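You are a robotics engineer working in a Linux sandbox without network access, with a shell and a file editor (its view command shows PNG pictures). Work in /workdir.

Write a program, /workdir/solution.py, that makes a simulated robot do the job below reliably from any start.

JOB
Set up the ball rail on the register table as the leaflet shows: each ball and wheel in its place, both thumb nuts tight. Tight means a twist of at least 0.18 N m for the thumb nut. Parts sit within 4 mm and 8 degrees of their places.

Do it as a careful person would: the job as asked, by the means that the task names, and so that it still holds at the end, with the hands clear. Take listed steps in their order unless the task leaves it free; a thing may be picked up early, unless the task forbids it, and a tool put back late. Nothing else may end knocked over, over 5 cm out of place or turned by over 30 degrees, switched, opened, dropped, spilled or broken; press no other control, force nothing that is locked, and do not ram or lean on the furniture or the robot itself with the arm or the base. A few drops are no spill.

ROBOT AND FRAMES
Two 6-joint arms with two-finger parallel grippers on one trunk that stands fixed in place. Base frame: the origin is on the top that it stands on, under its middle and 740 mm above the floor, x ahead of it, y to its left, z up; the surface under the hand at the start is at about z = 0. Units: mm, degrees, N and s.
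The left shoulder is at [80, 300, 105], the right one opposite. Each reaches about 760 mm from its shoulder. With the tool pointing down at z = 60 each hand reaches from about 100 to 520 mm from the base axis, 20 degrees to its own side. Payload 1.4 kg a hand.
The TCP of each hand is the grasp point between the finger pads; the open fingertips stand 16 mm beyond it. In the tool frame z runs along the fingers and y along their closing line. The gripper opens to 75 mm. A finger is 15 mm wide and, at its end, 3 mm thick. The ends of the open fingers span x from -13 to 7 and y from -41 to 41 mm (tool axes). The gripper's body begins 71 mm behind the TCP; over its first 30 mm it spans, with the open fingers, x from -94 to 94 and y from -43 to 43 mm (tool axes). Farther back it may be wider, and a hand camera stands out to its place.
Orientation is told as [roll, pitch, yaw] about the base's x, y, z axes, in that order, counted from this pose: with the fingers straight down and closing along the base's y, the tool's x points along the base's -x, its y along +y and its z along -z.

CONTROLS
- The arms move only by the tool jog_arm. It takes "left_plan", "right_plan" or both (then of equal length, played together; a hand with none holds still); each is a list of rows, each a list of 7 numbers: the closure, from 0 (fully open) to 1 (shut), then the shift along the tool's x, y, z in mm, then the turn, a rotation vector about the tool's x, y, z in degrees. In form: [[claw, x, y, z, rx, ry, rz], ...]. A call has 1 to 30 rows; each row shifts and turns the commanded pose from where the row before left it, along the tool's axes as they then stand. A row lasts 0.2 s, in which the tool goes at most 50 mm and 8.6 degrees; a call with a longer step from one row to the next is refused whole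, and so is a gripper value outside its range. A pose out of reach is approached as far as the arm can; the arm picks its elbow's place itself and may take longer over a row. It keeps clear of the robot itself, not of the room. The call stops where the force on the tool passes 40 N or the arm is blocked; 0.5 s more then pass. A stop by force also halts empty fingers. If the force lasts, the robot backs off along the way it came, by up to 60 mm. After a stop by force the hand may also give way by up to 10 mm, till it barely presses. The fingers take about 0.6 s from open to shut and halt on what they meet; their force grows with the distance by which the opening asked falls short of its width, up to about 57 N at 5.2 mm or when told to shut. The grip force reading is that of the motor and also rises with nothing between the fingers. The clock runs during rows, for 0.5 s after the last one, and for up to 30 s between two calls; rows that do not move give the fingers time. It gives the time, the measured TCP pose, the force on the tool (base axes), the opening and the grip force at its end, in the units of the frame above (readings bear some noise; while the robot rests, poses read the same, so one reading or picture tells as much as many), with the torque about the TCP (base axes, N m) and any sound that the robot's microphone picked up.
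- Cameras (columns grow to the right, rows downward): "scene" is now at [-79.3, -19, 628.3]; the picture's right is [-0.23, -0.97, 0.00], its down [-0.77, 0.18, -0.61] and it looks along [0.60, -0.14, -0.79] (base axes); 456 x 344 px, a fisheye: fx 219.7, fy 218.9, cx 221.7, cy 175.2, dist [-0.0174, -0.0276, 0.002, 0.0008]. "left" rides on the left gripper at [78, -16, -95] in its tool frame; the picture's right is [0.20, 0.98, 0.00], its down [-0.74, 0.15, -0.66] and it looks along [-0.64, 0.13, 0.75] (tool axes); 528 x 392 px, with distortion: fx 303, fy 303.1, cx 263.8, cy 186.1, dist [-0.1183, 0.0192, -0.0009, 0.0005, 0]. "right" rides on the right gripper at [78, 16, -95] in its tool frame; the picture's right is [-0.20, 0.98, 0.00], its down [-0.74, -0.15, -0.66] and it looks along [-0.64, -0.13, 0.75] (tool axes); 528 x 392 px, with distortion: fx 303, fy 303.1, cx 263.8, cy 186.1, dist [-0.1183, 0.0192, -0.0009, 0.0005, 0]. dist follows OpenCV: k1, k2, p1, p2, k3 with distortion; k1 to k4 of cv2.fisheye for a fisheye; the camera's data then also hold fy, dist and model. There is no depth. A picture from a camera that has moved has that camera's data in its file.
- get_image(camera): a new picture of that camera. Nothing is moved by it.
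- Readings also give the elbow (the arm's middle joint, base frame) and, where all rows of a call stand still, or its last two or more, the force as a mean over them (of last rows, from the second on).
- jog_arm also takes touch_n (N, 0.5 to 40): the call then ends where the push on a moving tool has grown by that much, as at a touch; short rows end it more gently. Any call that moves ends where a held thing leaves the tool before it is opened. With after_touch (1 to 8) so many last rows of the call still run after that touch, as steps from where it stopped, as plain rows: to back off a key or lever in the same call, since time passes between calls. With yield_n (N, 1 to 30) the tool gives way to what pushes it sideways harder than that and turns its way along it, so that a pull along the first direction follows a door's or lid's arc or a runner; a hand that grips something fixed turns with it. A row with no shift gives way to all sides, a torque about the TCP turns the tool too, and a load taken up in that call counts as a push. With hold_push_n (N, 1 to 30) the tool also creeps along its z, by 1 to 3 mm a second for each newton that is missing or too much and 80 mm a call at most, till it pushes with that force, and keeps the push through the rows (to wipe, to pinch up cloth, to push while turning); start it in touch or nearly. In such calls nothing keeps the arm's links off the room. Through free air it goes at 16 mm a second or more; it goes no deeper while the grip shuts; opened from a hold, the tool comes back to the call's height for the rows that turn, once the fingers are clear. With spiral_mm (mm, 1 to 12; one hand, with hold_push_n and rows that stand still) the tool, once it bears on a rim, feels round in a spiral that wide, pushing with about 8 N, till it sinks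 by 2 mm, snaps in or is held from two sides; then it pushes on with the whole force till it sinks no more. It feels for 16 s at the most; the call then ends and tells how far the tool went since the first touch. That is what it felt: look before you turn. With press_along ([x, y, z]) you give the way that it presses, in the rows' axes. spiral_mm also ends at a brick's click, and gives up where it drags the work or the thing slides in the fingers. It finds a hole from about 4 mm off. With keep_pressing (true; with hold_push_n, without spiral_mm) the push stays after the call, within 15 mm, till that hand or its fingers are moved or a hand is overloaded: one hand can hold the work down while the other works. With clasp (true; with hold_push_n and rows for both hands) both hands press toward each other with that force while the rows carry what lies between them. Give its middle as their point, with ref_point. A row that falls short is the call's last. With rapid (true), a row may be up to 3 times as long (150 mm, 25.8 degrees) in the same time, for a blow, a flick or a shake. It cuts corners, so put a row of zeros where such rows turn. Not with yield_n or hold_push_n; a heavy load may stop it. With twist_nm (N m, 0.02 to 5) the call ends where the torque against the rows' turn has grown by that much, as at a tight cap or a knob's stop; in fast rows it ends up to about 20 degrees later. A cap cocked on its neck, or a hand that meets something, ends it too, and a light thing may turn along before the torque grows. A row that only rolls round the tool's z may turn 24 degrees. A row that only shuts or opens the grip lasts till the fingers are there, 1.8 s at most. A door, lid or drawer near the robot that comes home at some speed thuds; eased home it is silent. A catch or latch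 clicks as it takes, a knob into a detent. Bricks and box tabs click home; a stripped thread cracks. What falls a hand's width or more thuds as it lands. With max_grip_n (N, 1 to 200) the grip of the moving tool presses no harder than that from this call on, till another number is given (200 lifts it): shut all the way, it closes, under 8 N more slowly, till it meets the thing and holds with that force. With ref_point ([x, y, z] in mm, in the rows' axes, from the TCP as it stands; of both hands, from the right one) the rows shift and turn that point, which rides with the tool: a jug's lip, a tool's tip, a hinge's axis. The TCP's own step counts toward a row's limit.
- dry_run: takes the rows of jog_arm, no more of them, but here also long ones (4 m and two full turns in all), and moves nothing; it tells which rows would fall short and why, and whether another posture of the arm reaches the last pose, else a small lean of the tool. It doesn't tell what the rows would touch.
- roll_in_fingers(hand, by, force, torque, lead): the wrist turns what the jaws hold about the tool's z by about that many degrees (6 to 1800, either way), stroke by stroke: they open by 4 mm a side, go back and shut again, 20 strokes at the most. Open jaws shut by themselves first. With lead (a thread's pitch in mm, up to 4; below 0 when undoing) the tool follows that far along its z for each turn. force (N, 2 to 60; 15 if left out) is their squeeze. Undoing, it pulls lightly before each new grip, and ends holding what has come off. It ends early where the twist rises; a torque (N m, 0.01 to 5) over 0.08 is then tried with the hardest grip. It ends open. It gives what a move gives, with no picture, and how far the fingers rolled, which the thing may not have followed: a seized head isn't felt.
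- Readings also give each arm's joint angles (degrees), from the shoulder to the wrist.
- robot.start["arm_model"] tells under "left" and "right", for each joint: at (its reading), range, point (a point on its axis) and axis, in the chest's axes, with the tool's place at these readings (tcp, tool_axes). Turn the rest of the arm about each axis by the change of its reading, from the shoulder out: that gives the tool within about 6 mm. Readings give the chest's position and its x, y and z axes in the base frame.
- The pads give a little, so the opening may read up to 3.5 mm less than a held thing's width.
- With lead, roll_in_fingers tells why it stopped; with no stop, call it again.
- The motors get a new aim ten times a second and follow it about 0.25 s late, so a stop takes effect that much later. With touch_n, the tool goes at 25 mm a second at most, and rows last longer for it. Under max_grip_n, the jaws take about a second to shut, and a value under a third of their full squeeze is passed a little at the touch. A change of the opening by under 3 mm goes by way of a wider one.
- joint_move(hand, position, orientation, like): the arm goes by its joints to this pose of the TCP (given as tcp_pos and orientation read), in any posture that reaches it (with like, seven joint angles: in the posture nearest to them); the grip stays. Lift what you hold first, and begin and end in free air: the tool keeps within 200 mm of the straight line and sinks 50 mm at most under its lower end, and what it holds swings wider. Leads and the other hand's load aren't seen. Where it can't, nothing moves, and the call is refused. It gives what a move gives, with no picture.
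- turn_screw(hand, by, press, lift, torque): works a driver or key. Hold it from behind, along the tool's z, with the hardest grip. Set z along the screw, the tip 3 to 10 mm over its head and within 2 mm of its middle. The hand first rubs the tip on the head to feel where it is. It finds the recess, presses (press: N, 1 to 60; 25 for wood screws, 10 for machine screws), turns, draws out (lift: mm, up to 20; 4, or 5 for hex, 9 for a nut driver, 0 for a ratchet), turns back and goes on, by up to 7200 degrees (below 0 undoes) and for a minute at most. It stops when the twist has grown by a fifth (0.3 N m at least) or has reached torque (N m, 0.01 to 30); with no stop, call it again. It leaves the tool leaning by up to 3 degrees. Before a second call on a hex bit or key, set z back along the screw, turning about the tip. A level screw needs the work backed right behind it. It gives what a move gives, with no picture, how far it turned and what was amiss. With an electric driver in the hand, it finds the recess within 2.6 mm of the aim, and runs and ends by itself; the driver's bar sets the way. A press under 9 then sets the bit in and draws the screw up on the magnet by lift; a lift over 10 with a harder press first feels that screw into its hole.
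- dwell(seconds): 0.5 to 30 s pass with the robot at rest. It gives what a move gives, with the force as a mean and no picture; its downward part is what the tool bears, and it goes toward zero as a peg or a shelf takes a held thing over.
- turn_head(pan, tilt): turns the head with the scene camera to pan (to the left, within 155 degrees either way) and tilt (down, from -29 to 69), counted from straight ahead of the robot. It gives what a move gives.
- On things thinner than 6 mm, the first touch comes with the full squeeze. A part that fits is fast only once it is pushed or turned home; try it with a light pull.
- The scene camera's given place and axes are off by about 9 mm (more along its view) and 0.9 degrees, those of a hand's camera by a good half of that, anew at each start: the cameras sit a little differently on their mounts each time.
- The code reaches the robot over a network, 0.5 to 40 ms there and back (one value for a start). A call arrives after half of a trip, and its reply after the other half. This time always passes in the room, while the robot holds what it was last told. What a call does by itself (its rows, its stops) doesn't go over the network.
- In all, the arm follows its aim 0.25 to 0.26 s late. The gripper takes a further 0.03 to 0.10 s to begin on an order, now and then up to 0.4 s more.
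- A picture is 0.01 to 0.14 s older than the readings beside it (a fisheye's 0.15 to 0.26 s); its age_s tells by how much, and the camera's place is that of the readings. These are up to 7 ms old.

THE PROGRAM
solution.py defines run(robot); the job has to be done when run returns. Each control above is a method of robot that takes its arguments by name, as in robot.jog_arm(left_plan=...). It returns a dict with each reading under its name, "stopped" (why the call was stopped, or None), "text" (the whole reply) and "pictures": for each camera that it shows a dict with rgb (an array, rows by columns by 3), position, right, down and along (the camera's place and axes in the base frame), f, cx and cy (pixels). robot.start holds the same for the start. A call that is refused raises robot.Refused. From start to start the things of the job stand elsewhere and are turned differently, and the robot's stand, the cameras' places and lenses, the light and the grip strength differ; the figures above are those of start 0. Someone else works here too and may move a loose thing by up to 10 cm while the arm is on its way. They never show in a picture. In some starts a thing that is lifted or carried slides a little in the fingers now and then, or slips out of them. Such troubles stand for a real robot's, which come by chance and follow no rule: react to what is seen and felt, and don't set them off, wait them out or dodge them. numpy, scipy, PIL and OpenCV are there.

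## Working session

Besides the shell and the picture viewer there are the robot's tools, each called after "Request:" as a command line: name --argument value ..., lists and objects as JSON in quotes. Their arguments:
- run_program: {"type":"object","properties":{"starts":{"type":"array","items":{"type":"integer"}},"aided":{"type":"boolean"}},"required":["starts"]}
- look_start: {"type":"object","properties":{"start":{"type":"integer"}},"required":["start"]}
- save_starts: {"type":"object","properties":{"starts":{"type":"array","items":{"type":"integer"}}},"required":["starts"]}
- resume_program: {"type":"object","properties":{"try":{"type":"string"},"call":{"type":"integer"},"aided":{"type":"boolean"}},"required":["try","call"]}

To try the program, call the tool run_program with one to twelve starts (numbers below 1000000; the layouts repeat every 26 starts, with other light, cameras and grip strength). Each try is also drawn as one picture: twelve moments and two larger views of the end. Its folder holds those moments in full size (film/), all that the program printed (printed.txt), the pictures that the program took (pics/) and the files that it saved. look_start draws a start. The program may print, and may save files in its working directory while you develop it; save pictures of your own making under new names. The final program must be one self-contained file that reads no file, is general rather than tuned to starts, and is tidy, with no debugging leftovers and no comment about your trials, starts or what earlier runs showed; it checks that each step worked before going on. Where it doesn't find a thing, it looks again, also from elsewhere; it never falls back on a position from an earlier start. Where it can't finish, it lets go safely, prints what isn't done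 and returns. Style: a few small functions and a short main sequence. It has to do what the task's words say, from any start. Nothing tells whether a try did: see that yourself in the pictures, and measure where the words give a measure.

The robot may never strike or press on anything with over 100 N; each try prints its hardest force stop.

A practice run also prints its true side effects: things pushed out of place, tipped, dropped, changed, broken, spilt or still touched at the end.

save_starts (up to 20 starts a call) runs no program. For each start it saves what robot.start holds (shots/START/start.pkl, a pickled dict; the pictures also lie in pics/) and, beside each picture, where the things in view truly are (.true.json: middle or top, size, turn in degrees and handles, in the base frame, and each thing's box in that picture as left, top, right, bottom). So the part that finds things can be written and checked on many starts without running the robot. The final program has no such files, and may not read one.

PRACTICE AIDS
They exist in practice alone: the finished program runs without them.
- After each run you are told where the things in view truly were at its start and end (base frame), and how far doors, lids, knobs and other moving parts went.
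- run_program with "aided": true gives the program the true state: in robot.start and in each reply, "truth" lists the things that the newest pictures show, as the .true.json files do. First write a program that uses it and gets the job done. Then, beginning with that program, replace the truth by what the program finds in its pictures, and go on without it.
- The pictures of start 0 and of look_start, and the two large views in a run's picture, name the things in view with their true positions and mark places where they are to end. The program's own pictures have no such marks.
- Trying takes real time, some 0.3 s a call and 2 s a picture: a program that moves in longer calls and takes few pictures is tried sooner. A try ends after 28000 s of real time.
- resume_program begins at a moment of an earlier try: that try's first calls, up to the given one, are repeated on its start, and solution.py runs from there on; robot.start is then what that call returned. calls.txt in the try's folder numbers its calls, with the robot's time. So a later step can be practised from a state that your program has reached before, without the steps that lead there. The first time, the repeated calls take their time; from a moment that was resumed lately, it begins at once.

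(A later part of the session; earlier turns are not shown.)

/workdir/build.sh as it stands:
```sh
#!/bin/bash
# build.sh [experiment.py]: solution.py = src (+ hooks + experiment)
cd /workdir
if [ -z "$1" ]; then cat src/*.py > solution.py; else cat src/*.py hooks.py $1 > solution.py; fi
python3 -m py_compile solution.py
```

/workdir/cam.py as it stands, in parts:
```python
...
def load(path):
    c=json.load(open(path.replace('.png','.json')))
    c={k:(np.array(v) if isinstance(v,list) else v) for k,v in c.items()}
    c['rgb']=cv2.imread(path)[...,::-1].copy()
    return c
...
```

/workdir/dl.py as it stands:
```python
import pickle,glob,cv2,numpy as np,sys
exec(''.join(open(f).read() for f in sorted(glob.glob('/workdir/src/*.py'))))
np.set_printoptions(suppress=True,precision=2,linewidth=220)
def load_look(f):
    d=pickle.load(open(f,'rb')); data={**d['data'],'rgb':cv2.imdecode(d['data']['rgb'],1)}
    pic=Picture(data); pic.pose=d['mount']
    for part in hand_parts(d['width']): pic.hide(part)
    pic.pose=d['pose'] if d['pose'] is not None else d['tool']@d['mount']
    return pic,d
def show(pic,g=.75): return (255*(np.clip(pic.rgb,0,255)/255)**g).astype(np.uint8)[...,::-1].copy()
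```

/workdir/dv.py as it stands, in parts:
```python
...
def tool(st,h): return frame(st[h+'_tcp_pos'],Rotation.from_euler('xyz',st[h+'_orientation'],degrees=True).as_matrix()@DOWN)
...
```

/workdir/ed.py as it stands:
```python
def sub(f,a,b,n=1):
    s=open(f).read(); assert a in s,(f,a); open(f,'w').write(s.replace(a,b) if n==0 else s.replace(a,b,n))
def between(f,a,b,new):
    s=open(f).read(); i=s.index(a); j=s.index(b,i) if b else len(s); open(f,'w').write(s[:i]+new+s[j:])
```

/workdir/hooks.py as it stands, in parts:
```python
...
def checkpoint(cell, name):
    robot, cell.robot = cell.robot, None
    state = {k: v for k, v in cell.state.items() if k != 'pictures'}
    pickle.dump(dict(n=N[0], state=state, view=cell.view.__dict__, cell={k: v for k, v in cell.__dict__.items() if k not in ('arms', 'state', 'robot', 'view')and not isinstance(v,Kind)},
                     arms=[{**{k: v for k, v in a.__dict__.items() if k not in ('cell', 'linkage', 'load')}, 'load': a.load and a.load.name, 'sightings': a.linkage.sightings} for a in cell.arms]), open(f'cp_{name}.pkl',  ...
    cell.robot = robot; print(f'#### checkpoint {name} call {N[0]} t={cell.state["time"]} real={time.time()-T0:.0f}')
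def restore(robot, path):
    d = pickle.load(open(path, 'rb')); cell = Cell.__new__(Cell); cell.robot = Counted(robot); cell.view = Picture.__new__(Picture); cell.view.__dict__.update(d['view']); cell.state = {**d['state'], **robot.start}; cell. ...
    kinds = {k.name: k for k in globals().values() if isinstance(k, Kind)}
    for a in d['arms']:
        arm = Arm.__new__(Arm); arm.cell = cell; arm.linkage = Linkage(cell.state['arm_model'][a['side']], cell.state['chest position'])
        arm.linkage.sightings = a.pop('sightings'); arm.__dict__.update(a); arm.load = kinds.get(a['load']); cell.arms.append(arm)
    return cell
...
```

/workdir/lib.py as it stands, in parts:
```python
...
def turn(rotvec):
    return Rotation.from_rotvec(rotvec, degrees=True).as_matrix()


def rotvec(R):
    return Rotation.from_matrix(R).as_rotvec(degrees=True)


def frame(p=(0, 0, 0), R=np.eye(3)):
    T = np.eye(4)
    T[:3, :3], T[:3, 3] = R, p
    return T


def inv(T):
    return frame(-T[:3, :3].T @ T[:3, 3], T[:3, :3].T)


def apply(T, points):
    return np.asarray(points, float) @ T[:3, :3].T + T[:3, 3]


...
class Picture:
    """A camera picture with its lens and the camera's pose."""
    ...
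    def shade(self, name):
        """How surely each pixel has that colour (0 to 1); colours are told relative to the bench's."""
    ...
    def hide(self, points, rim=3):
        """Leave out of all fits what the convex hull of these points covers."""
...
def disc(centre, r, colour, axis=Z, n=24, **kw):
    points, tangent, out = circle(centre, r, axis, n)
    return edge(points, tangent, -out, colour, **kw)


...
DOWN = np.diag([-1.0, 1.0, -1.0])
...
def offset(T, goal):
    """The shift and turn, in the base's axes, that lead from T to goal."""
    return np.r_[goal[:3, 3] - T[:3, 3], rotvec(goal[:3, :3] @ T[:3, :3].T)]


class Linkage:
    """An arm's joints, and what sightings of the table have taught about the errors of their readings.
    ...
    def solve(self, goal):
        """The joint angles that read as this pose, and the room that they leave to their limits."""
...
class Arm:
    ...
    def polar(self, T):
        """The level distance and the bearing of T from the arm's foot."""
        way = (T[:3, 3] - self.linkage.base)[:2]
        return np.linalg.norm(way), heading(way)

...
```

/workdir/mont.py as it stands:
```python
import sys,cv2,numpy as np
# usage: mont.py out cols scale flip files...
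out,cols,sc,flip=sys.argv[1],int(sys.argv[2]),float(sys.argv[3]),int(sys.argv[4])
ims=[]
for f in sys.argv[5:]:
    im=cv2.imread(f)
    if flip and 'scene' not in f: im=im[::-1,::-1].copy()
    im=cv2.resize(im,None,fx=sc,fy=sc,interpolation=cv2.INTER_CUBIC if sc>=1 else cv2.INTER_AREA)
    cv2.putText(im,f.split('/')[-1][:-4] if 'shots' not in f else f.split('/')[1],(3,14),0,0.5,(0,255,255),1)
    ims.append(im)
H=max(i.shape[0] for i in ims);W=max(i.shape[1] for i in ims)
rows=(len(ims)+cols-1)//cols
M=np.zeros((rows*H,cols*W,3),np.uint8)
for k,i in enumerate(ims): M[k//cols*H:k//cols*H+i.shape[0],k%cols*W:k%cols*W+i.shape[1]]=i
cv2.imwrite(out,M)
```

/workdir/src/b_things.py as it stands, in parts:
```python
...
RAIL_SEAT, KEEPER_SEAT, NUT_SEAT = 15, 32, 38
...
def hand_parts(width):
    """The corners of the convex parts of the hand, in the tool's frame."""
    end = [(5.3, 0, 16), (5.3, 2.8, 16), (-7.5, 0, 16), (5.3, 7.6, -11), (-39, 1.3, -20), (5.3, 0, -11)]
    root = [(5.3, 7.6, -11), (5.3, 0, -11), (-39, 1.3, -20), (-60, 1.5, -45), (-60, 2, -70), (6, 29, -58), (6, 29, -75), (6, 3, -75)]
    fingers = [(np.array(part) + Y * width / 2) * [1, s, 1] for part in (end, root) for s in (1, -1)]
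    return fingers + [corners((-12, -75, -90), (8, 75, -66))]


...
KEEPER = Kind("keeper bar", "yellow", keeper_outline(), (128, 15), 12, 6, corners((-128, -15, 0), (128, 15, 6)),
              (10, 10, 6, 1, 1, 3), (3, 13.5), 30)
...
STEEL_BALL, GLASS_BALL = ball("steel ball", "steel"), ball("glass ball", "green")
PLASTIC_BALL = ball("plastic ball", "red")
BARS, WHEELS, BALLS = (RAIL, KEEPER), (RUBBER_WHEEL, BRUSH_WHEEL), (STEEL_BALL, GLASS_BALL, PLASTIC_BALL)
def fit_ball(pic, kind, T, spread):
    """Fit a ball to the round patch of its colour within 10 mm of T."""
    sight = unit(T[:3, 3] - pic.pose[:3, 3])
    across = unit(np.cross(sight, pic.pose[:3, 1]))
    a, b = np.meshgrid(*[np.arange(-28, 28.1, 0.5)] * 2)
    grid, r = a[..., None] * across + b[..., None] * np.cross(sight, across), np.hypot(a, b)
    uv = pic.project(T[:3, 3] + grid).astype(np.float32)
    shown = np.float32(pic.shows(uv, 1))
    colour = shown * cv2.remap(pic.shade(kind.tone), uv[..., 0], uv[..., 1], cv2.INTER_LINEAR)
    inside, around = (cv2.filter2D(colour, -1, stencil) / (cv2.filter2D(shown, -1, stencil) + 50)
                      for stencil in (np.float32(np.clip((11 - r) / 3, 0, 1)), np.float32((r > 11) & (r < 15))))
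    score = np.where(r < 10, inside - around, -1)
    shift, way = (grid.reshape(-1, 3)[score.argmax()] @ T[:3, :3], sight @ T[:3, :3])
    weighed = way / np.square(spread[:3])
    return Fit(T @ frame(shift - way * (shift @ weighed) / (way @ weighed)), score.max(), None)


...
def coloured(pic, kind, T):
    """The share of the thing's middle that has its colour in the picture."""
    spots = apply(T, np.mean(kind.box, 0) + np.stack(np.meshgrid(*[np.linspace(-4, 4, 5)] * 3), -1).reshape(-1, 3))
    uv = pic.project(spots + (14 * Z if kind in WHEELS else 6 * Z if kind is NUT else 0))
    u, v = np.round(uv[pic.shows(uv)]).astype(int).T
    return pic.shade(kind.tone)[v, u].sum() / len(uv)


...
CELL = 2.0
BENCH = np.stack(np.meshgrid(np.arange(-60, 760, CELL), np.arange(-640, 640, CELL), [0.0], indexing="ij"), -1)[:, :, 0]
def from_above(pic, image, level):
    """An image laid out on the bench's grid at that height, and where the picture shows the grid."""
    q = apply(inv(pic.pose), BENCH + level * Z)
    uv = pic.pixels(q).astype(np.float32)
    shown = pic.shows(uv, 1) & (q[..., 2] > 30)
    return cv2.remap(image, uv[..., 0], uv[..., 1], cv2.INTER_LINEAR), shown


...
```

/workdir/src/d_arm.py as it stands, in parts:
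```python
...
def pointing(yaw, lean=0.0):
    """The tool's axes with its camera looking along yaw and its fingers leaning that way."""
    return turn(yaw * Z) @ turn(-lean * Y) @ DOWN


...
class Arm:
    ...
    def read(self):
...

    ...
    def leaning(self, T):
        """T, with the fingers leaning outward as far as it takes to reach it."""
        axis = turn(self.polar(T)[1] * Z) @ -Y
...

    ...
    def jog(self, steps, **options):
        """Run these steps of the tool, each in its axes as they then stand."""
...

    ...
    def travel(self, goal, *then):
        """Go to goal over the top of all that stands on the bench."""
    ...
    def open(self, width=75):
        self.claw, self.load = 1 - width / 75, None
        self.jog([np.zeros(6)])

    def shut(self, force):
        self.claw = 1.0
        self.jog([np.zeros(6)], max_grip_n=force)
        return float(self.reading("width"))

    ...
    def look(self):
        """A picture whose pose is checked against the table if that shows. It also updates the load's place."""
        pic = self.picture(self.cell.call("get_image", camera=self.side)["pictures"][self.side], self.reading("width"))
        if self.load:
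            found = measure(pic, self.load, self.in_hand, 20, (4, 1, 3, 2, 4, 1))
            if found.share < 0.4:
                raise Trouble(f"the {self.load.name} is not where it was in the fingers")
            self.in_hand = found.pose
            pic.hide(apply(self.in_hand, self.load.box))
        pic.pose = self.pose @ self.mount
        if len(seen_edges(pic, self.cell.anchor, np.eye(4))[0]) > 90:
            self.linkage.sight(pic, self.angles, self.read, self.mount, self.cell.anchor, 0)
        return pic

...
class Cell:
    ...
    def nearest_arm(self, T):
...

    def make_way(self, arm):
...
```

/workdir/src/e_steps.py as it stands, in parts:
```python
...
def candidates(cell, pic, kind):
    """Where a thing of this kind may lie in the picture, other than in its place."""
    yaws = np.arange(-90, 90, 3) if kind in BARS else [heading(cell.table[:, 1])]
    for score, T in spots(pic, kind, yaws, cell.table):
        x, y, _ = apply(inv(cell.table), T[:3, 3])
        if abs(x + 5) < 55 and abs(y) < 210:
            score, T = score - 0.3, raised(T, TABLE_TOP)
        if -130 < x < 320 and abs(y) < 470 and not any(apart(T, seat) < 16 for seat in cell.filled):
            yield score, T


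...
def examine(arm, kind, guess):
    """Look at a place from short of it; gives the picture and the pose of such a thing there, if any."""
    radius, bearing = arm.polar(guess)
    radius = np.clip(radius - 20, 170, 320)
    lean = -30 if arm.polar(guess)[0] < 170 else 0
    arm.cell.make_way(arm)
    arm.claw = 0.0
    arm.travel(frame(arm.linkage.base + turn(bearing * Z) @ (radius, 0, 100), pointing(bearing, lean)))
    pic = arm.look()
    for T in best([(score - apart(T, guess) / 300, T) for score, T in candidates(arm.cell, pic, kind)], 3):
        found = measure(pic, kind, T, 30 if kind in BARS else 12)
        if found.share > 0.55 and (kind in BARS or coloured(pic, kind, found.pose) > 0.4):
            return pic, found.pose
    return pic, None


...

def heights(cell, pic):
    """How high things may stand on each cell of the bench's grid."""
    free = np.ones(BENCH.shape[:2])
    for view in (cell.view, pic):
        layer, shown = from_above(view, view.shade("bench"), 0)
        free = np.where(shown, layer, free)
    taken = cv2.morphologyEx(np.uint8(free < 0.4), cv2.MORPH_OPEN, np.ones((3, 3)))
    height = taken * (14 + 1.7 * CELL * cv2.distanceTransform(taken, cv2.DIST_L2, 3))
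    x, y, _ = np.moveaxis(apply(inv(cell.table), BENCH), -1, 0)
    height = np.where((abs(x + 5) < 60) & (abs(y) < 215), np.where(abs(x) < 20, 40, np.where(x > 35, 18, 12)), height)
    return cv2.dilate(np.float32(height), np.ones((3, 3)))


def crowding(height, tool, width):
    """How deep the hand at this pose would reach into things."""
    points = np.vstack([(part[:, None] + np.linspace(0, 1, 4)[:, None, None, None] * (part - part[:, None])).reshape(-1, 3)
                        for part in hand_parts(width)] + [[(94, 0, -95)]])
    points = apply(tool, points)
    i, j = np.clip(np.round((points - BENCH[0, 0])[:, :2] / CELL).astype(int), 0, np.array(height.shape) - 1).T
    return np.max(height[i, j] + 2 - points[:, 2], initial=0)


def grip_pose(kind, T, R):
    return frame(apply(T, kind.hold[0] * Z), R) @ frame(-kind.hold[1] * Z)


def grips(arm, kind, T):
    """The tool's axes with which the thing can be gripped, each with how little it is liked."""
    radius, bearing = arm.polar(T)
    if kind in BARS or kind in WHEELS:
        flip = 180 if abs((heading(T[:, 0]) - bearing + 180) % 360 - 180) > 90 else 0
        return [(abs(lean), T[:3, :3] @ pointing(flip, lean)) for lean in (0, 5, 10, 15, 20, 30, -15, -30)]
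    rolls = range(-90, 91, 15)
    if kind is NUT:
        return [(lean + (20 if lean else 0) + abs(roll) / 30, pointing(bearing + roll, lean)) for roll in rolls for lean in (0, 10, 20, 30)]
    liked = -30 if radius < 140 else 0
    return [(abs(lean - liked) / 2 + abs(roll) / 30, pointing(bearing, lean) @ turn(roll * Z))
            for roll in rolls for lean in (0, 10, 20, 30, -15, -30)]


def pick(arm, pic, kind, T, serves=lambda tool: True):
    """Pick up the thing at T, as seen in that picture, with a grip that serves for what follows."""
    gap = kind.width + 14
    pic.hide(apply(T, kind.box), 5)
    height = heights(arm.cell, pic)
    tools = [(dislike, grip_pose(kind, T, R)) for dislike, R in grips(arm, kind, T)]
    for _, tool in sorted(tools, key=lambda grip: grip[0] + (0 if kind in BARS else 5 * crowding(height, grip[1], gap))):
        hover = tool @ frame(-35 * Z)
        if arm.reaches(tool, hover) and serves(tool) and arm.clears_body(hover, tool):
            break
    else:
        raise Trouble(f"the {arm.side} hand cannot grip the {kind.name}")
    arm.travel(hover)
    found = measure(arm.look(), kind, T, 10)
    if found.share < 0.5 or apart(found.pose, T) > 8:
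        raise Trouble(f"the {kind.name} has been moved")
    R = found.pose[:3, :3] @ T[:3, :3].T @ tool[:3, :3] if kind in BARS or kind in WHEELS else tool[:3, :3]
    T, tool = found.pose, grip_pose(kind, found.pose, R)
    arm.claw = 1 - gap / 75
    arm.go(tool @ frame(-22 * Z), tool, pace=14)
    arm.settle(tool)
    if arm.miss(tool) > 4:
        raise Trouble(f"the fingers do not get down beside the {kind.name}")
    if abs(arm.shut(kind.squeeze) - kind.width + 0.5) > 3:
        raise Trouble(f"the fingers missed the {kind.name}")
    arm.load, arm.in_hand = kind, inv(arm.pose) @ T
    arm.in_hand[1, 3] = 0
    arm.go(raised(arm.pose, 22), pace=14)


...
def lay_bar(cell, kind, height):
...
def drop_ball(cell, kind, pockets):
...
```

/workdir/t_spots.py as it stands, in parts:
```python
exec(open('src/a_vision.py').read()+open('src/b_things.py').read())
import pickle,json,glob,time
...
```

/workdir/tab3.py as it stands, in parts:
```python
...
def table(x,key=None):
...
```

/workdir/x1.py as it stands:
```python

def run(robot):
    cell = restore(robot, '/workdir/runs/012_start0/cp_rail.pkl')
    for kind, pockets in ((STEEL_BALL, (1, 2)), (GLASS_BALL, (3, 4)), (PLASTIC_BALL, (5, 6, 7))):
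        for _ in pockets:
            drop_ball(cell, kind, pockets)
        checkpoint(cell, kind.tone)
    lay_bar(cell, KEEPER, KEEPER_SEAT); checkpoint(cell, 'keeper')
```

View /workdir/v/a.png

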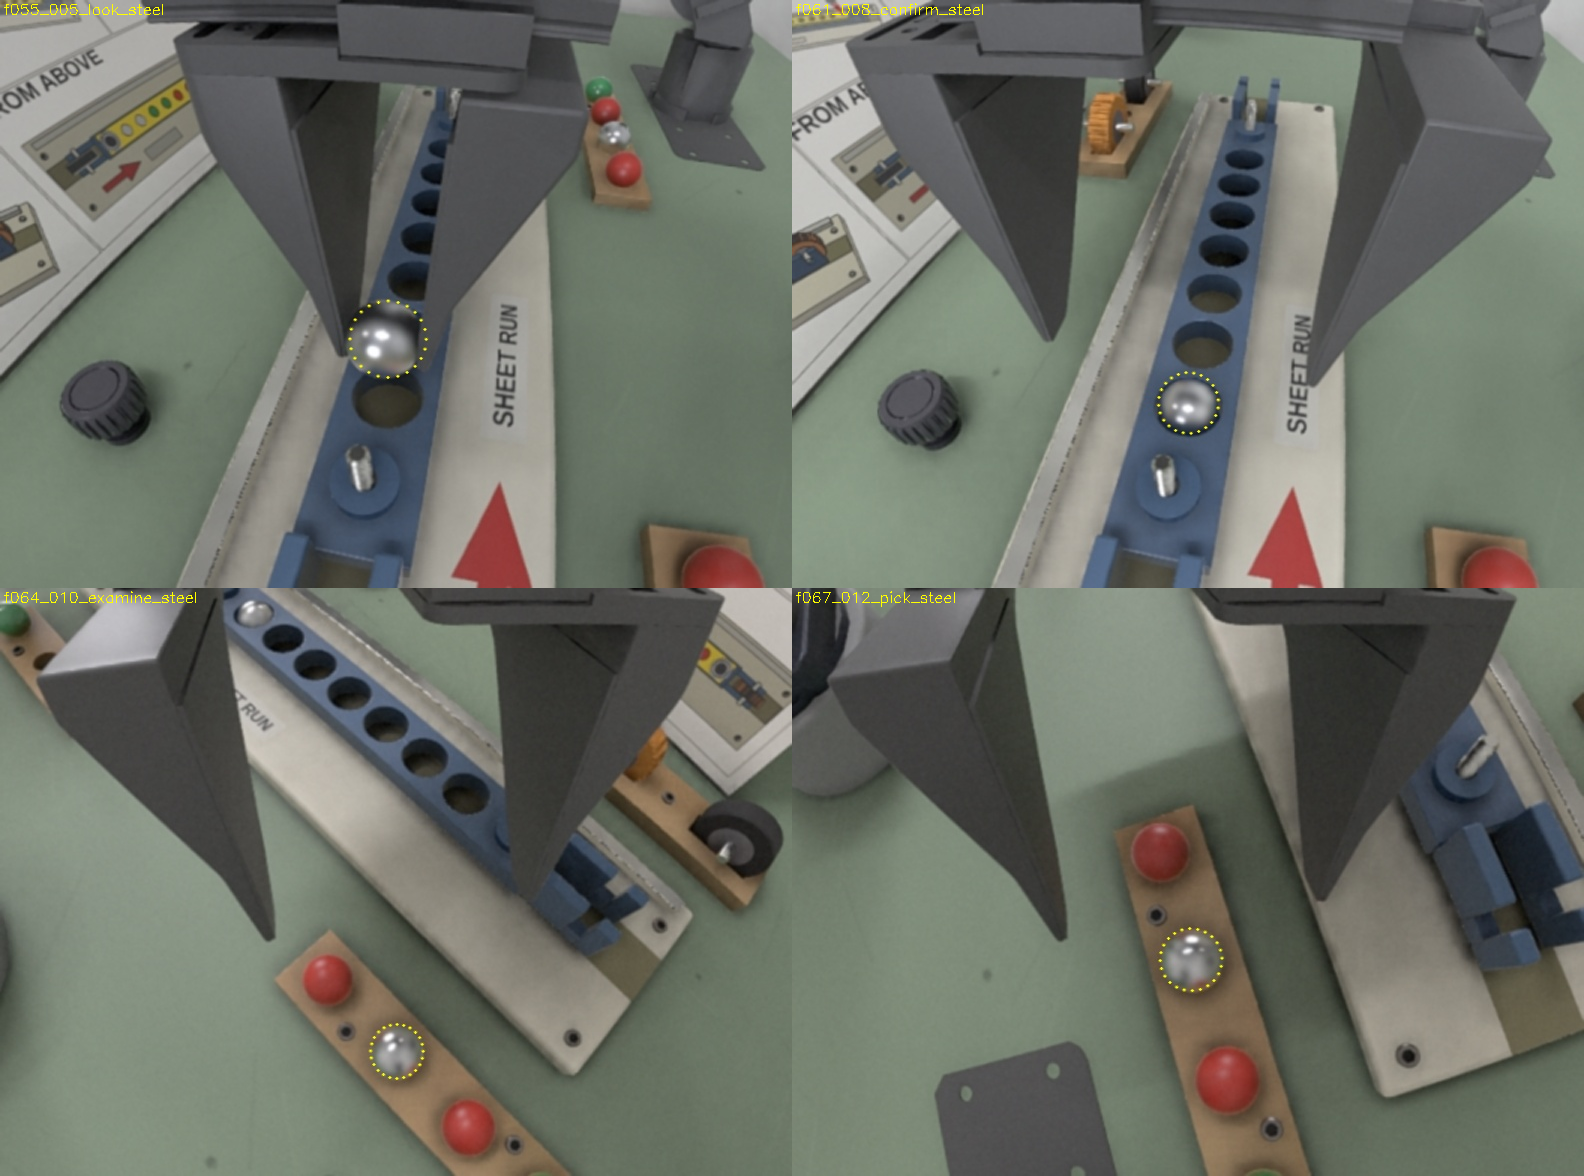

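View /workdir/runs/013_start0/film.png

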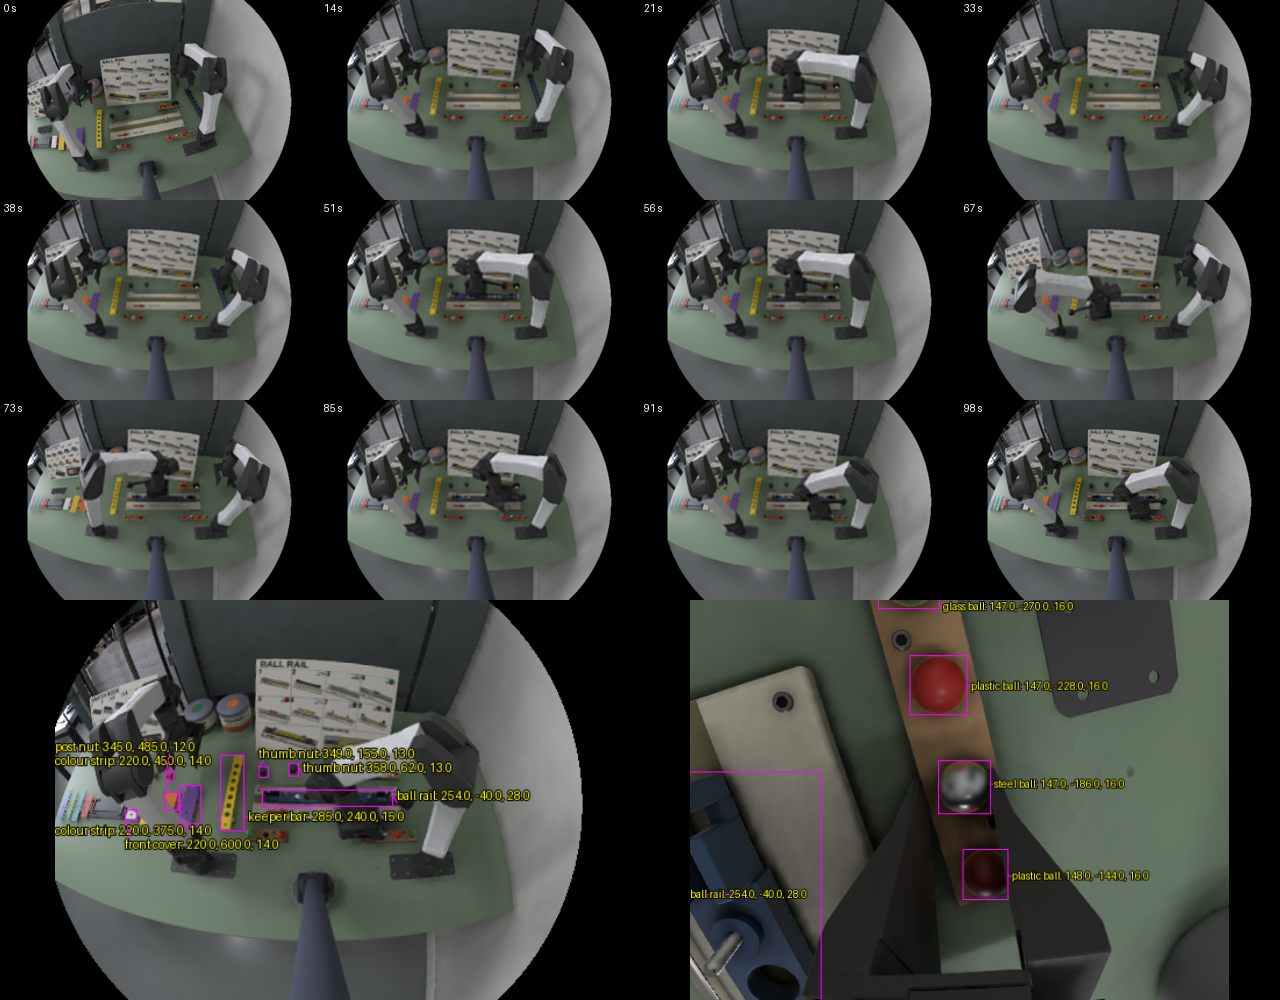

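```bash
cd /workdir && python3 - <<'E'
from ed import *
f='src/e_steps.py'
between(f,'def heights','def grip_pose','''def heights(cell, pic):
    """How high things may stand on each cell of the bench's grid."""
    ground = np.dstack([np.ones(BENCH.shape[:2]), np.zeros(BENCH.shape[:2])])
    for view in (cell.view, pic):
        layers, shown = from_above(view, np.dstack([view.shade("bench"), view.shade("wood")]), 15)
        ground[shown] = layers[shown]
    taken = cv2.morphologyEx(np.uint8(ground.sum(-1) < 0.4), cv2.MORPH_OPEN, np.ones((4, 4)))
    height = np.where(taken, 16 + 1.5 * CELL * cv2.distanceTransform(taken, cv2.DIST_L2, 3), 8 * ground[..., 1])
    x, y, _ = np.moveaxis(apply(inv(cell.table), BENCH), -1, 0)
    height = np.where((abs(x + 5) < 60) & (abs(y) < 215), np.where(abs(x) < 20, 40, np.where(x > 35, 18, 12)), height)
    return cv2.dilate(np.float32(height), np.ones((3, 3)))


def crowding(height, tool, *widths):
    """How deep the hand at this pose would reach into things, opened to these widths."""
    points = np.vstack([(part[:, None] + np.linspace(0, 1, 8)[:, None, None, None] * (part - part[:, None])).reshape(-1, 3)
                        for width in widths for part in hand_parts(width)] + [[(94, 0, -95)]])
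    points = apply(tool, points)
    i, j = np.clip(np.round((points - BENCH[0, 0])[:, :2] / CELL).astype(int), 0, np.array(height.shape) - 1).T
    return np.max(height[i, j] + 4 - points[:, 2], initial=0)


''')
sub(f,'5 * crowding(height, grip[1], gap))','5 * crowding(height, grip[1], gap, kind.width))')
sub(f,'''    arm.travel(frame(arm.linkage.base + turn(bearing * Z) @ (radius, 0, 100), pointing(bearing, lean)))''','''    arm.travel(arm.leaning(frame(arm.linkage.base + turn(bearing * Z) @ (radius, 0, 100), pointing(bearing, lean))))''')
sub(f,'''    arm.travel(hover)
''','''    print("grip", kind.name, rotvec(tool[:3, :3] @ DOWN), "crowding", crowding(height, tool, gap, kind.width))
    arm.travel(hover)
''')
sub(f,'found.share > 0.55 and (kind in BARS or coloured(pic, kind, found.pose) > 0.4)','found.share > 0.45 and (kind in BARS or coloured(pic, kind, found.pose) > 0.4)')
sub(f,'if found.share < 0.5 or apart','if found.share < 0.4 or apart')
sub('src/d_arm.py','if found.share < 0.4:','if found.share < 0.3:')
E
python3 - <<'E'
exec(open('dl.py').read())
pic,d=load_look('runs/013_start0/look064.pkl')
cp=pickle.load(open('runs/012_start0/cp_rail.pkl','rb'))
class C: pass
c=C(); c.table=d['table']; c.view=Picture.__new__(Picture); c.view.__dict__.update(cp['view'])
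T=c.table@frame((-108,-146,16)); pic.hide(apply(T,STEEL_BALL.box),5);c.view.hide(apply(T,STEEL_BALL.box),1)
h=heights(c,pic)
cv2.imwrite('v/a.png',cv2.applyColorMap(cv2.resize(np.clip(h*5,0,255).astype(np.uint8)[::-1,::-1],None,fx=2,fy=2),cv2.COLORMAP_JET))
for lean in (0,-15,-30):
    print(lean,[round(crowding(h,grip_pose(STEEL_BALL,T,pointing(55,lean)@turn(r*Z)),36,22)) for r in range(-90,91,15)])
E
```

```text
0 [1, 1, 1, 1, 1, 1, 1, 1, 1, 1, 1, 1, 1]
-15 [6, 6, 6, 5, 4, 3, 3, 4, 5, 5, 6, 6, 6]
-30 [11, 13, 10, 9, 8, 11, 15, 8, 8, 9, 10, 10, 11]
```

View /workdir/v/a.png

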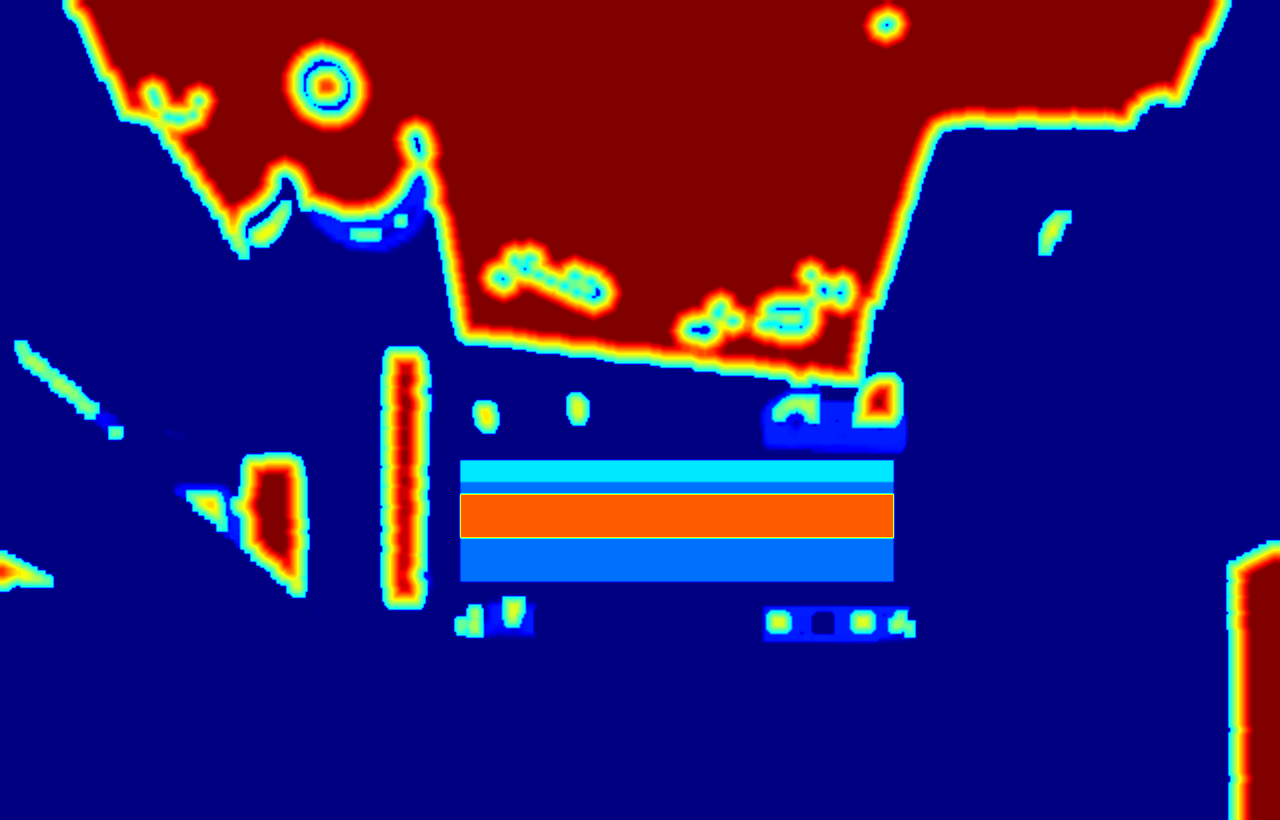

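```bash
cd /workdir && python3 - <<'E'
from ed import *
f='src/e_steps.py'
sub(f,'''    liked = -30 if radius < 140 else 0
    return [(abs(lean - liked) / 2 + abs(roll) / 30, pointing(bearing, lean) @ turn(roll * Z))''','''    return [(abs(lean) / 2 + abs(roll) / 30, pointing(bearing, lean) @ turn(roll * Z))''')
sub(f,'''    radius, bearing = arm.polar(T)
    if kind in BARS or''','''    bearing = arm.polar(T)[1]
    if kind in BARS or''')
E
./build.sh x1.py
```

```text
(no output)
```

Request:
resume_program --try "012_start0" --call 43

```text
start 0: the program crashed; ended at 122 s after 55 calls; force stops 0; side effects: none; picture: runs/014_start0/film.png
truly, at the start (base frame, mm): ball rail middle [288.0, -379.0, 13.0], turned 4.0 degrees; keeper bar middle [285.0, 240.0, 15.0], turned 0.0 degrees; steel ball middle [147.0, 125.0, 16.0], turned -90.0 degrees; glass ball middle [147.0, 167.0, 16.0], turned -90.0 degrees; rubber wheel middle [353.0, -241.0, 22.0], turned -90.0 degrees; brush wheel middle [353.0, -161.0, 22.0], turned -90.0 degrees; thumb nut middle [349.0, 155.0, 13.0], turned -157.0 degrees; thumb nut middle [358.0, 62.0, 13.0], turned 164.0 degrees; orange ink can middle [595.0, 285.0, 46.0], turned -80.0 degrees; colour strip middle [220.0, 375.0, 14.0], turned 0.0 degrees; post nut middle [345.0, 485.0, 12.0], turned -180.0 degrees; green ink can middle [585.0, 420.0, 46.0], turned -87.0 degrees; leaflet middle [515.0, -30.0, 133.0], turned -96.0 degrees; colour strip middle [220.0, 525.0, 14.0], turned 0.0 degrees; front cover middle [220.0, 600.0, 14.0], turned 0.0 degrees
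truly, at the end (base frame, mm): ball rail middle [254.0, -40.0, 28.0], turned 90.0 degrees; keeper bar middle [285.0, 240.0, 15.0], turned 0.0 degrees; glass ball middle [147.0, 167.0, 16.0], turned -90.0 degrees; plastic ball middle [147.0, -144.0, 16.0], turned -90.0 degrees; plastic ball middle [147.0, 83.0, 16.0], turned -90.0 degrees; plastic ball middle [147.0, -228.0, 16.0], turned -90.0 degrees; rubber wheel middle [353.0, -241.0, 22.0], turned -90.0 degrees; brush wheel middle [353.0, -161.0, 22.0], turned -90.0 degrees; thumb nut middle [349.0, 155.0, 13.0], turned -157.0 degrees; thumb nut middle [358.0, 62.0, 13.0], turned 164.0 degrees; colour strip middle [220.0, 375.0, 14.0], turned 0.0 degrees; colour strip middle [220.0, 450.0, 14.0], turned 0.0 degrees; colour strip middle [220.0, 525.0, 14.0], turned 0.0 degrees; leaflet middle [515.0, -30.0, 133.0], turned -96.0 degrees
p [0. 0. 0.]
   [54] ball look_steel share 0.45 step [-0.25  0.4  -1.6 ]
   [54] fit sight n=1772 share 0.74 step [-0.26  0.04 -1.44 -0.13 -0.27  0.12]
ball at [ 0.44 -0.06 -0.88  0.05  0.32  0.17]
   [60] fit sight n=1772 share 0.74 step [-0.37 -0.14 -0.21 -0.13 -0.11  0.15]
   [60] ball confirm_steel share 0.66 step [-1.87  0.62  0.  ]
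confirm steel ball [-1.87  0.62  0.    0.    0.    0.  ] 0.66277105 0.81939334
   [63] fit sight n=1772 share 0.74 step [-0.93 -1.97  0.27 -0.33  0.22  0.05]
   [63] ball examine_steel share 0.67 step [ 0.35  0.36 -0.  ]
grip steel ball [ 0.    0.   27.05] crowding 0.9360833425247996
   [70] fit sight n=1772 share 0.66 step [ 1.12  0.34 -0.85  0.06  0.19 -0.12]
   [70] ball pick_steel share 0.68 step [ 0.15 -2.44  0.01]
   [75] ball look_steel share 0.46 step [ 2.95  0.41 -2.76]
   [75] fit sight n=1772 share 0.72 step [-1.04  1.23 -0.42  0.07 -0.12  0.11]
ball at [ 0.23 -0.4  -1.56 -0.01 -0.03 -0.04]
   [81] fit sight n=1772 share 0.68 step [ 0.41 -0.56 -0.19 -0.02 -0.26  0.03]
   [81] ball confirm_steel share 0.68 step [ 1.52 -1.31  0.  ]
confirm steel ball [ 1.52 -1.31  0.    0.    0.    0.  ] 0.6824637 0.88919294
#### checkpoint steel call 81 t=101.8 real=62
   [84] ball examine_green share 0.00 step [-0.6  10.1  -0.03]
   [87] fit sight n=1772 share 0.74 step [-0.57  1.19  1.31  0.17 -0.07  0.13]
   [87] ball examine_green share 0.86 step [-1.81  3.22  0.  ]
   [87] ball examine_green share 0.00 step [-9.79 -2.49  0.02]
   [87] ball examine_green share 0.00 step [-6.28 -3.58 -0.  ]
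   [90] fit sight n=1772 share 0.67 step [-0.09  0.76 -0.81  0.23  0.14 -0.32]
   [90] ball examine_green share 0.91 step [0. 0. 0.]
grip glass ball [ -0.    -0.   -90.35] crowding 0.7652673721313477
   [95] fit sight n=1772 share 0.70 step [-0.46 -0.84 -0.22 -0.05 -0.03 -0.12]
   [95] ball pick_green share 0.92 step [-0.46 -0.61  0.  ]
Traceback (most recent call last):
  File "solution.py", line 1126, in run
    drop_ball(cell, kind, pockets)
    ~~~~~~~~~^^^^^^^^^^^^^^^^^^^^^
  File "solution.py", line 1028, in drop_ball
    pick(arm, pic, kind, T)
    ~~~~^^^^^^^^^^^^^^^^^^^
  File "solution.py", line 929, in pick
    raise Trouble(f"the fingers missed the {kind.name}")
<run_path>.Trouble: the fingers missed the glass ball
```

```bash
cd /workdir && python3 mont.py v/a.png 2 1 0 runs/014_start0/f075*steel.jpg $(ls runs/014_start0/f087*green.jpg | head -1) runs/014_start0/f090*green.jpg runs/014_start0/f095*green.jpg; tail -22 runs/014_start0/calls.txt
```

```text
77 98.8 s jog_arm
78 99.8 s jog_arm
79 100.9 s jog_arm
80 101.8 s jog_arm
81 101.8 s get_image
82 105.2 s jog_arm
83 106.5 s jog_arm
84 106.5 s get_image
85 108.0 s jog_arm
86 109.9 s jog_arm
87 109.9 s get_image
88 112.1 s jog_arm
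89 114.8 s jog_arm
90 114.8 s get_image
91 115.2 s dry_run
92 115.2 s dry_run
93 115.2 s dry_run
94 118.2 s jog_arm
95 118.2 s get_image
96 120.2 s jog_arm
97 121.1 s jog_arm
98 122.0 s jog_arm
```

View /workdir/v/a.png

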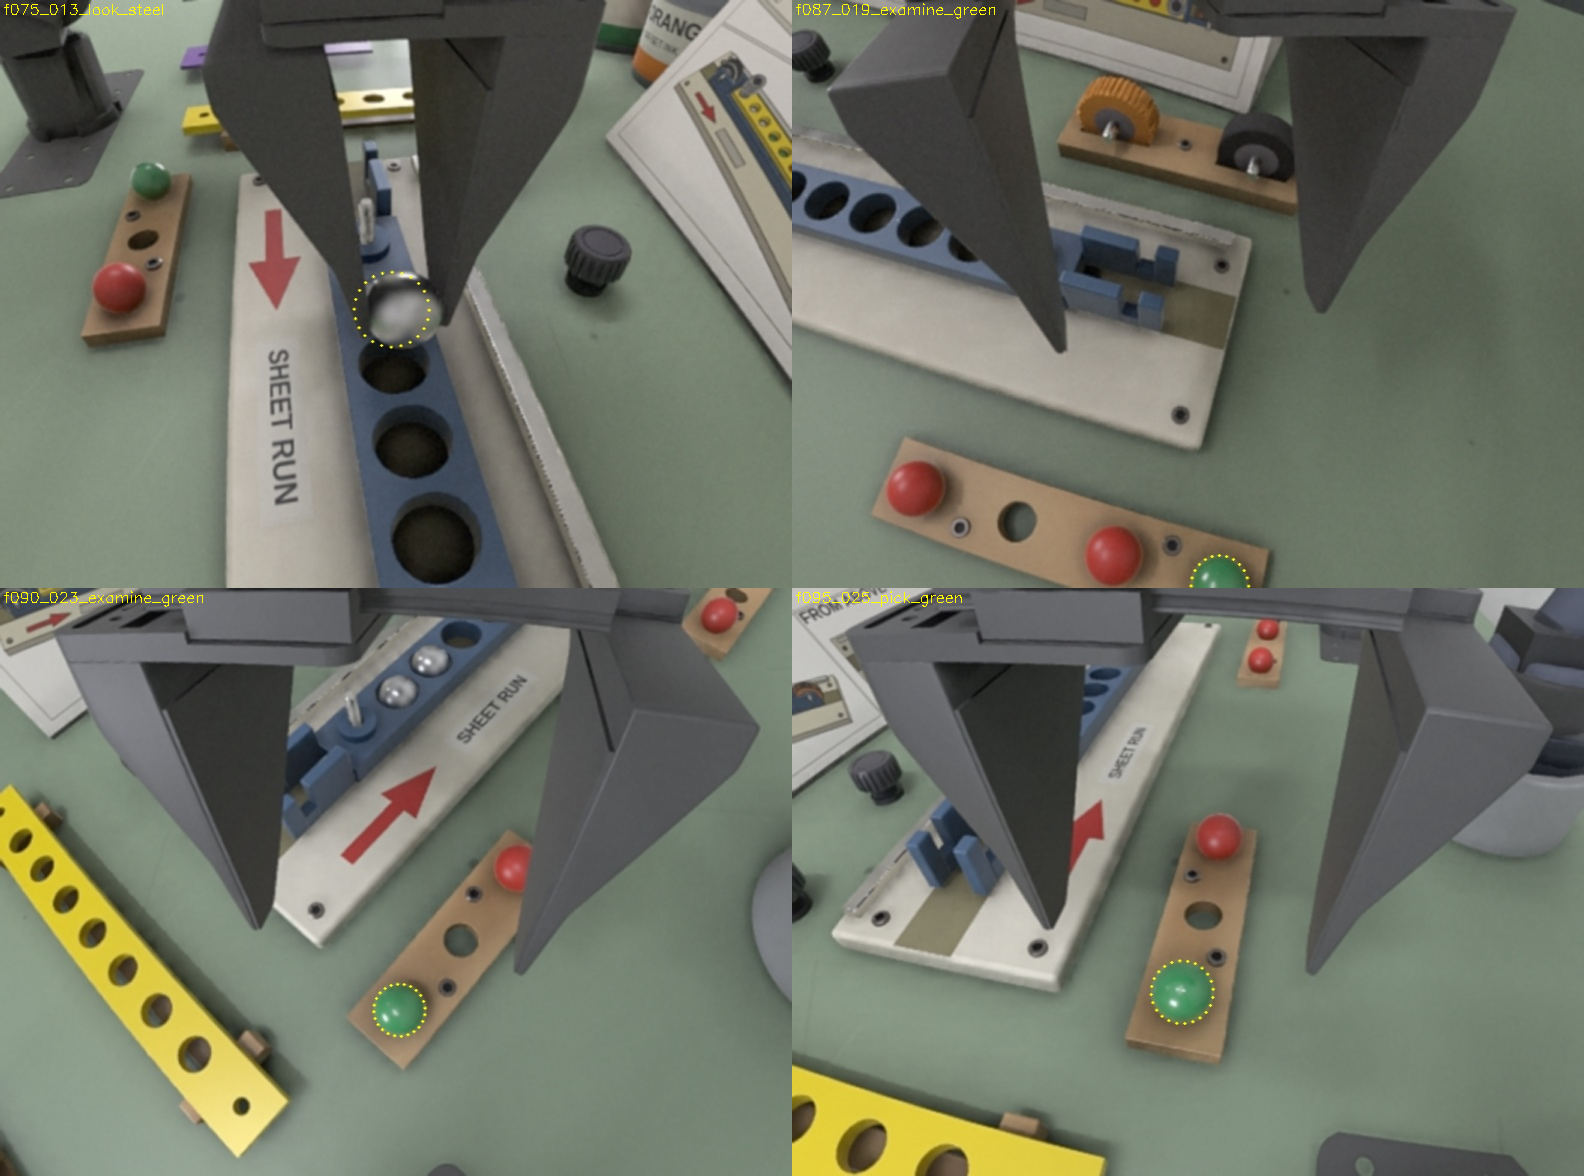

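View /workdir/runs/014_start0/film.png

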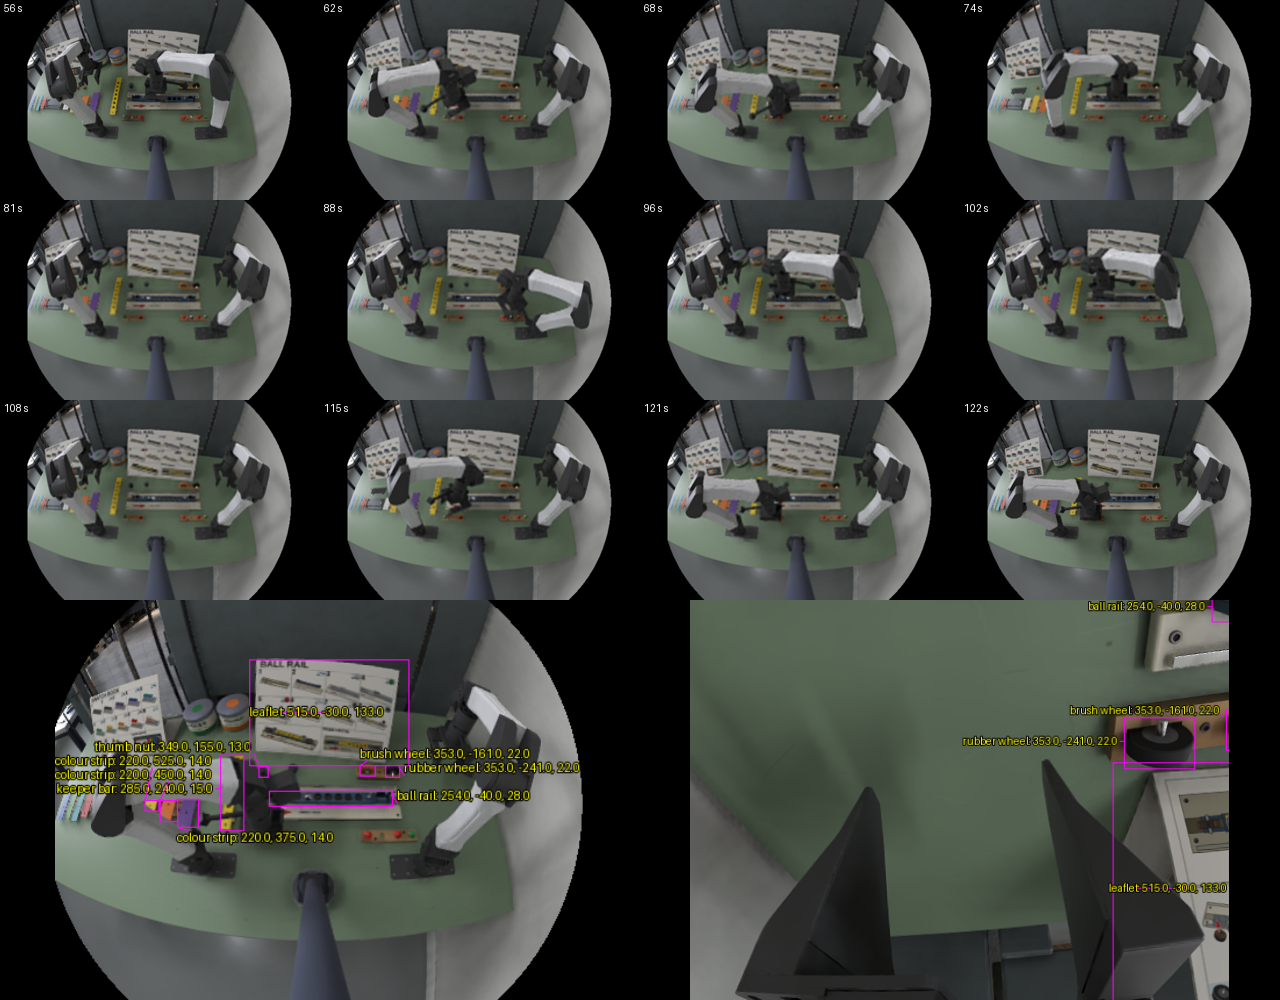

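```bash
cd /workdir && python3 - <<'E'
exec(open('dl.py').read())
st=pickle.load(open('shots/0/start.pkl','rb'))
L=Linkage(st['arm_model']['right'],st['chest position']); print(L.range)
for lean in (0,-15,-30,-40):
  print('lean',lean)
  for z in (60,75,90,105):
    print(z,[int(L.solve(frame(L.base+(r,0,z),pointing(0,lean)))[1]) for r in range(90,200,15)])
d=pickle.load(open('runs/014_start0/look084.pkl','rb')); print(d['tool'],d['table'])
E
grep -n "dry_run" -A1 runs/014_start0/calls.txt | head -20
```

```text
[[-148.  173.]
 [ -88.  118.]
 [   2.  175.]
 [ -88.   88.]
 [   2.  178.]
 [-118.  118.]]
lean 0
60 [18, 20, 22, 24, 25, 26, 26, 27]
75 [15, 17, 18, 20, 21, 22, 23, 23]
90 [11, 13, 15, 16, 17, 18, 19, 20]
105 [8, 10, 11, 13, 14, 15, 16, 16]
lean -15
60 [15, 16, 16, 17, 17, 17, 16, 16]
75 [11, 12, 13, 13, 13, 13, 13, 13]
90 [7, 8, 9, 9, 10, 10, 9, 9]
105 [4, 5, 5, 6, 6, 6, 6, 6]
lean -30
60 [10, 10, 10, 9, 8, 7, 6, 5]
75 [7, 6, 6, 6, 5, 4, 3, 2]
90 [3, 3, 3, 2, 2, 1, 0, 0]
105 [0, 0, 0, 0, -1, -1, -2, -3]
lean -40
60 [7, 6, 5, 4, 3, 1, 0, -1]
75 [3, 3, 2, 1, 0, -1, -2, -4]
90 [0, 0, -1, -1, -3, -4, -5, -7]
105 [-3, -3, -4, -5, -6, -7, -8, -10]
[[ -0.99  -0.15   0.   377.17]
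 [ -0.15   0.99   0.   347.82]
 [ -0.    -0.    -1.   100.34]
 [  0.     0.     0.     1.  ]] [[  1.   0.   0. 243.]
 [  0.   1.   0. -38.]
 [  0.   0.   1.   0.]
 [  0.   0.   0.   1.]]
47:47 62.5 s dry_run
48-48 64.3 s jog_arm
--
64:64 84.3 s dry_run
65:65 84.3 s dry_run
66:66 84.4 s dry_run
67:67 84.4 s dry_run
68:68 84.4 s dry_run
69-69 87.6 s jog_arm
--
91:91 115.2 s dry_run
92:92 115.2 s dry_run
93:93 115.2 s dry_run
94-94 118.2 s jog_arm
```

```bash
cd /workdir && python3 - <<'E'
from ed import *
f='src/e_steps.py'
between(f,'''    radius, bearing = arm.polar(guess)
    radius = np.clip''','    pic = arm.look()\n    for T in best','''    radius, bearing = arm.polar(guess)
    yaw = bearing - arm.sign * (90 if radius < 170 else 0)
    arm.cell.make_way(arm)
    arm.claw = 0.0
    arm.travel(frame(arm.linkage.base + turn(bearing * Z) @ (np.clip(radius - 20, 180, 320), 0, 100), pointing(yaw)))
''')
sub(f,'(kind in BARS or coloured(pic, kind, found.pose) > 0.4)','(kind in BARS + BALLS or coloured(pic, kind, found.pose) > 0.4)')
sub(f,'''            yield score, T
''','''            yield score - max(0, cell.nearest_arm(T).polar(T)[0] - 400) / 300, T
''')
sub(f,'''    if abs(arm.shut(kind.squeeze) - kind.width + 0.5) > 3:''','''    width = arm.shut(kind.squeeze)
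    print("width", width, "miss", offset(arm.pose, tool))
    if abs(width - kind.width + 0.5) > 3:''')
f='src/d_arm.py'
sub(f,'''        self.jog([np.zeros(6)], max_grip_n=force)''','''        self.jog(np.zeros((5, 6)), max_grip_n=force)''')
sub(f,'''        self.claw, self.load = 1 - width / 75, None
        self.jog([np.zeros(6)])''','''        self.claw, self.load = 1 - width / 75, None
        self.jog(np.zeros((3, 6)))''')
f='src/b_things.py'
between(f,'    inside, around = (cv2','    score = np.where(r < 10','''    disc, ring = np.float32(np.clip((11 - r) / 3, 0, 1)), np.float32((r > 11) & (r < 15))
    inside = cv2.filter2D(colour, -1, disc) / disc.sum()
    around = cv2.filter2D(colour, -1, ring) / (cv2.filter2D(shown, -1, ring) + 50)
''')
E
cat > x1.py <<'E'

def run(robot):
    cell = restore(robot, '/workdir/runs/014_start0/cp_steel.pkl')
    for kind, pockets in ((GLASS_BALL, (3, 4)), (PLASTIC_BALL, (5, 6, 7))):
        for _ in pockets:
            drop_ball(cell, kind, pockets)
        checkpoint(cell, kind.tone)
    lay_bar(cell, KEEPER, KEEPER_SEAT); checkpoint(cell, 'keeper')
E
./build.sh x1.py
```

```text
(no output)
```

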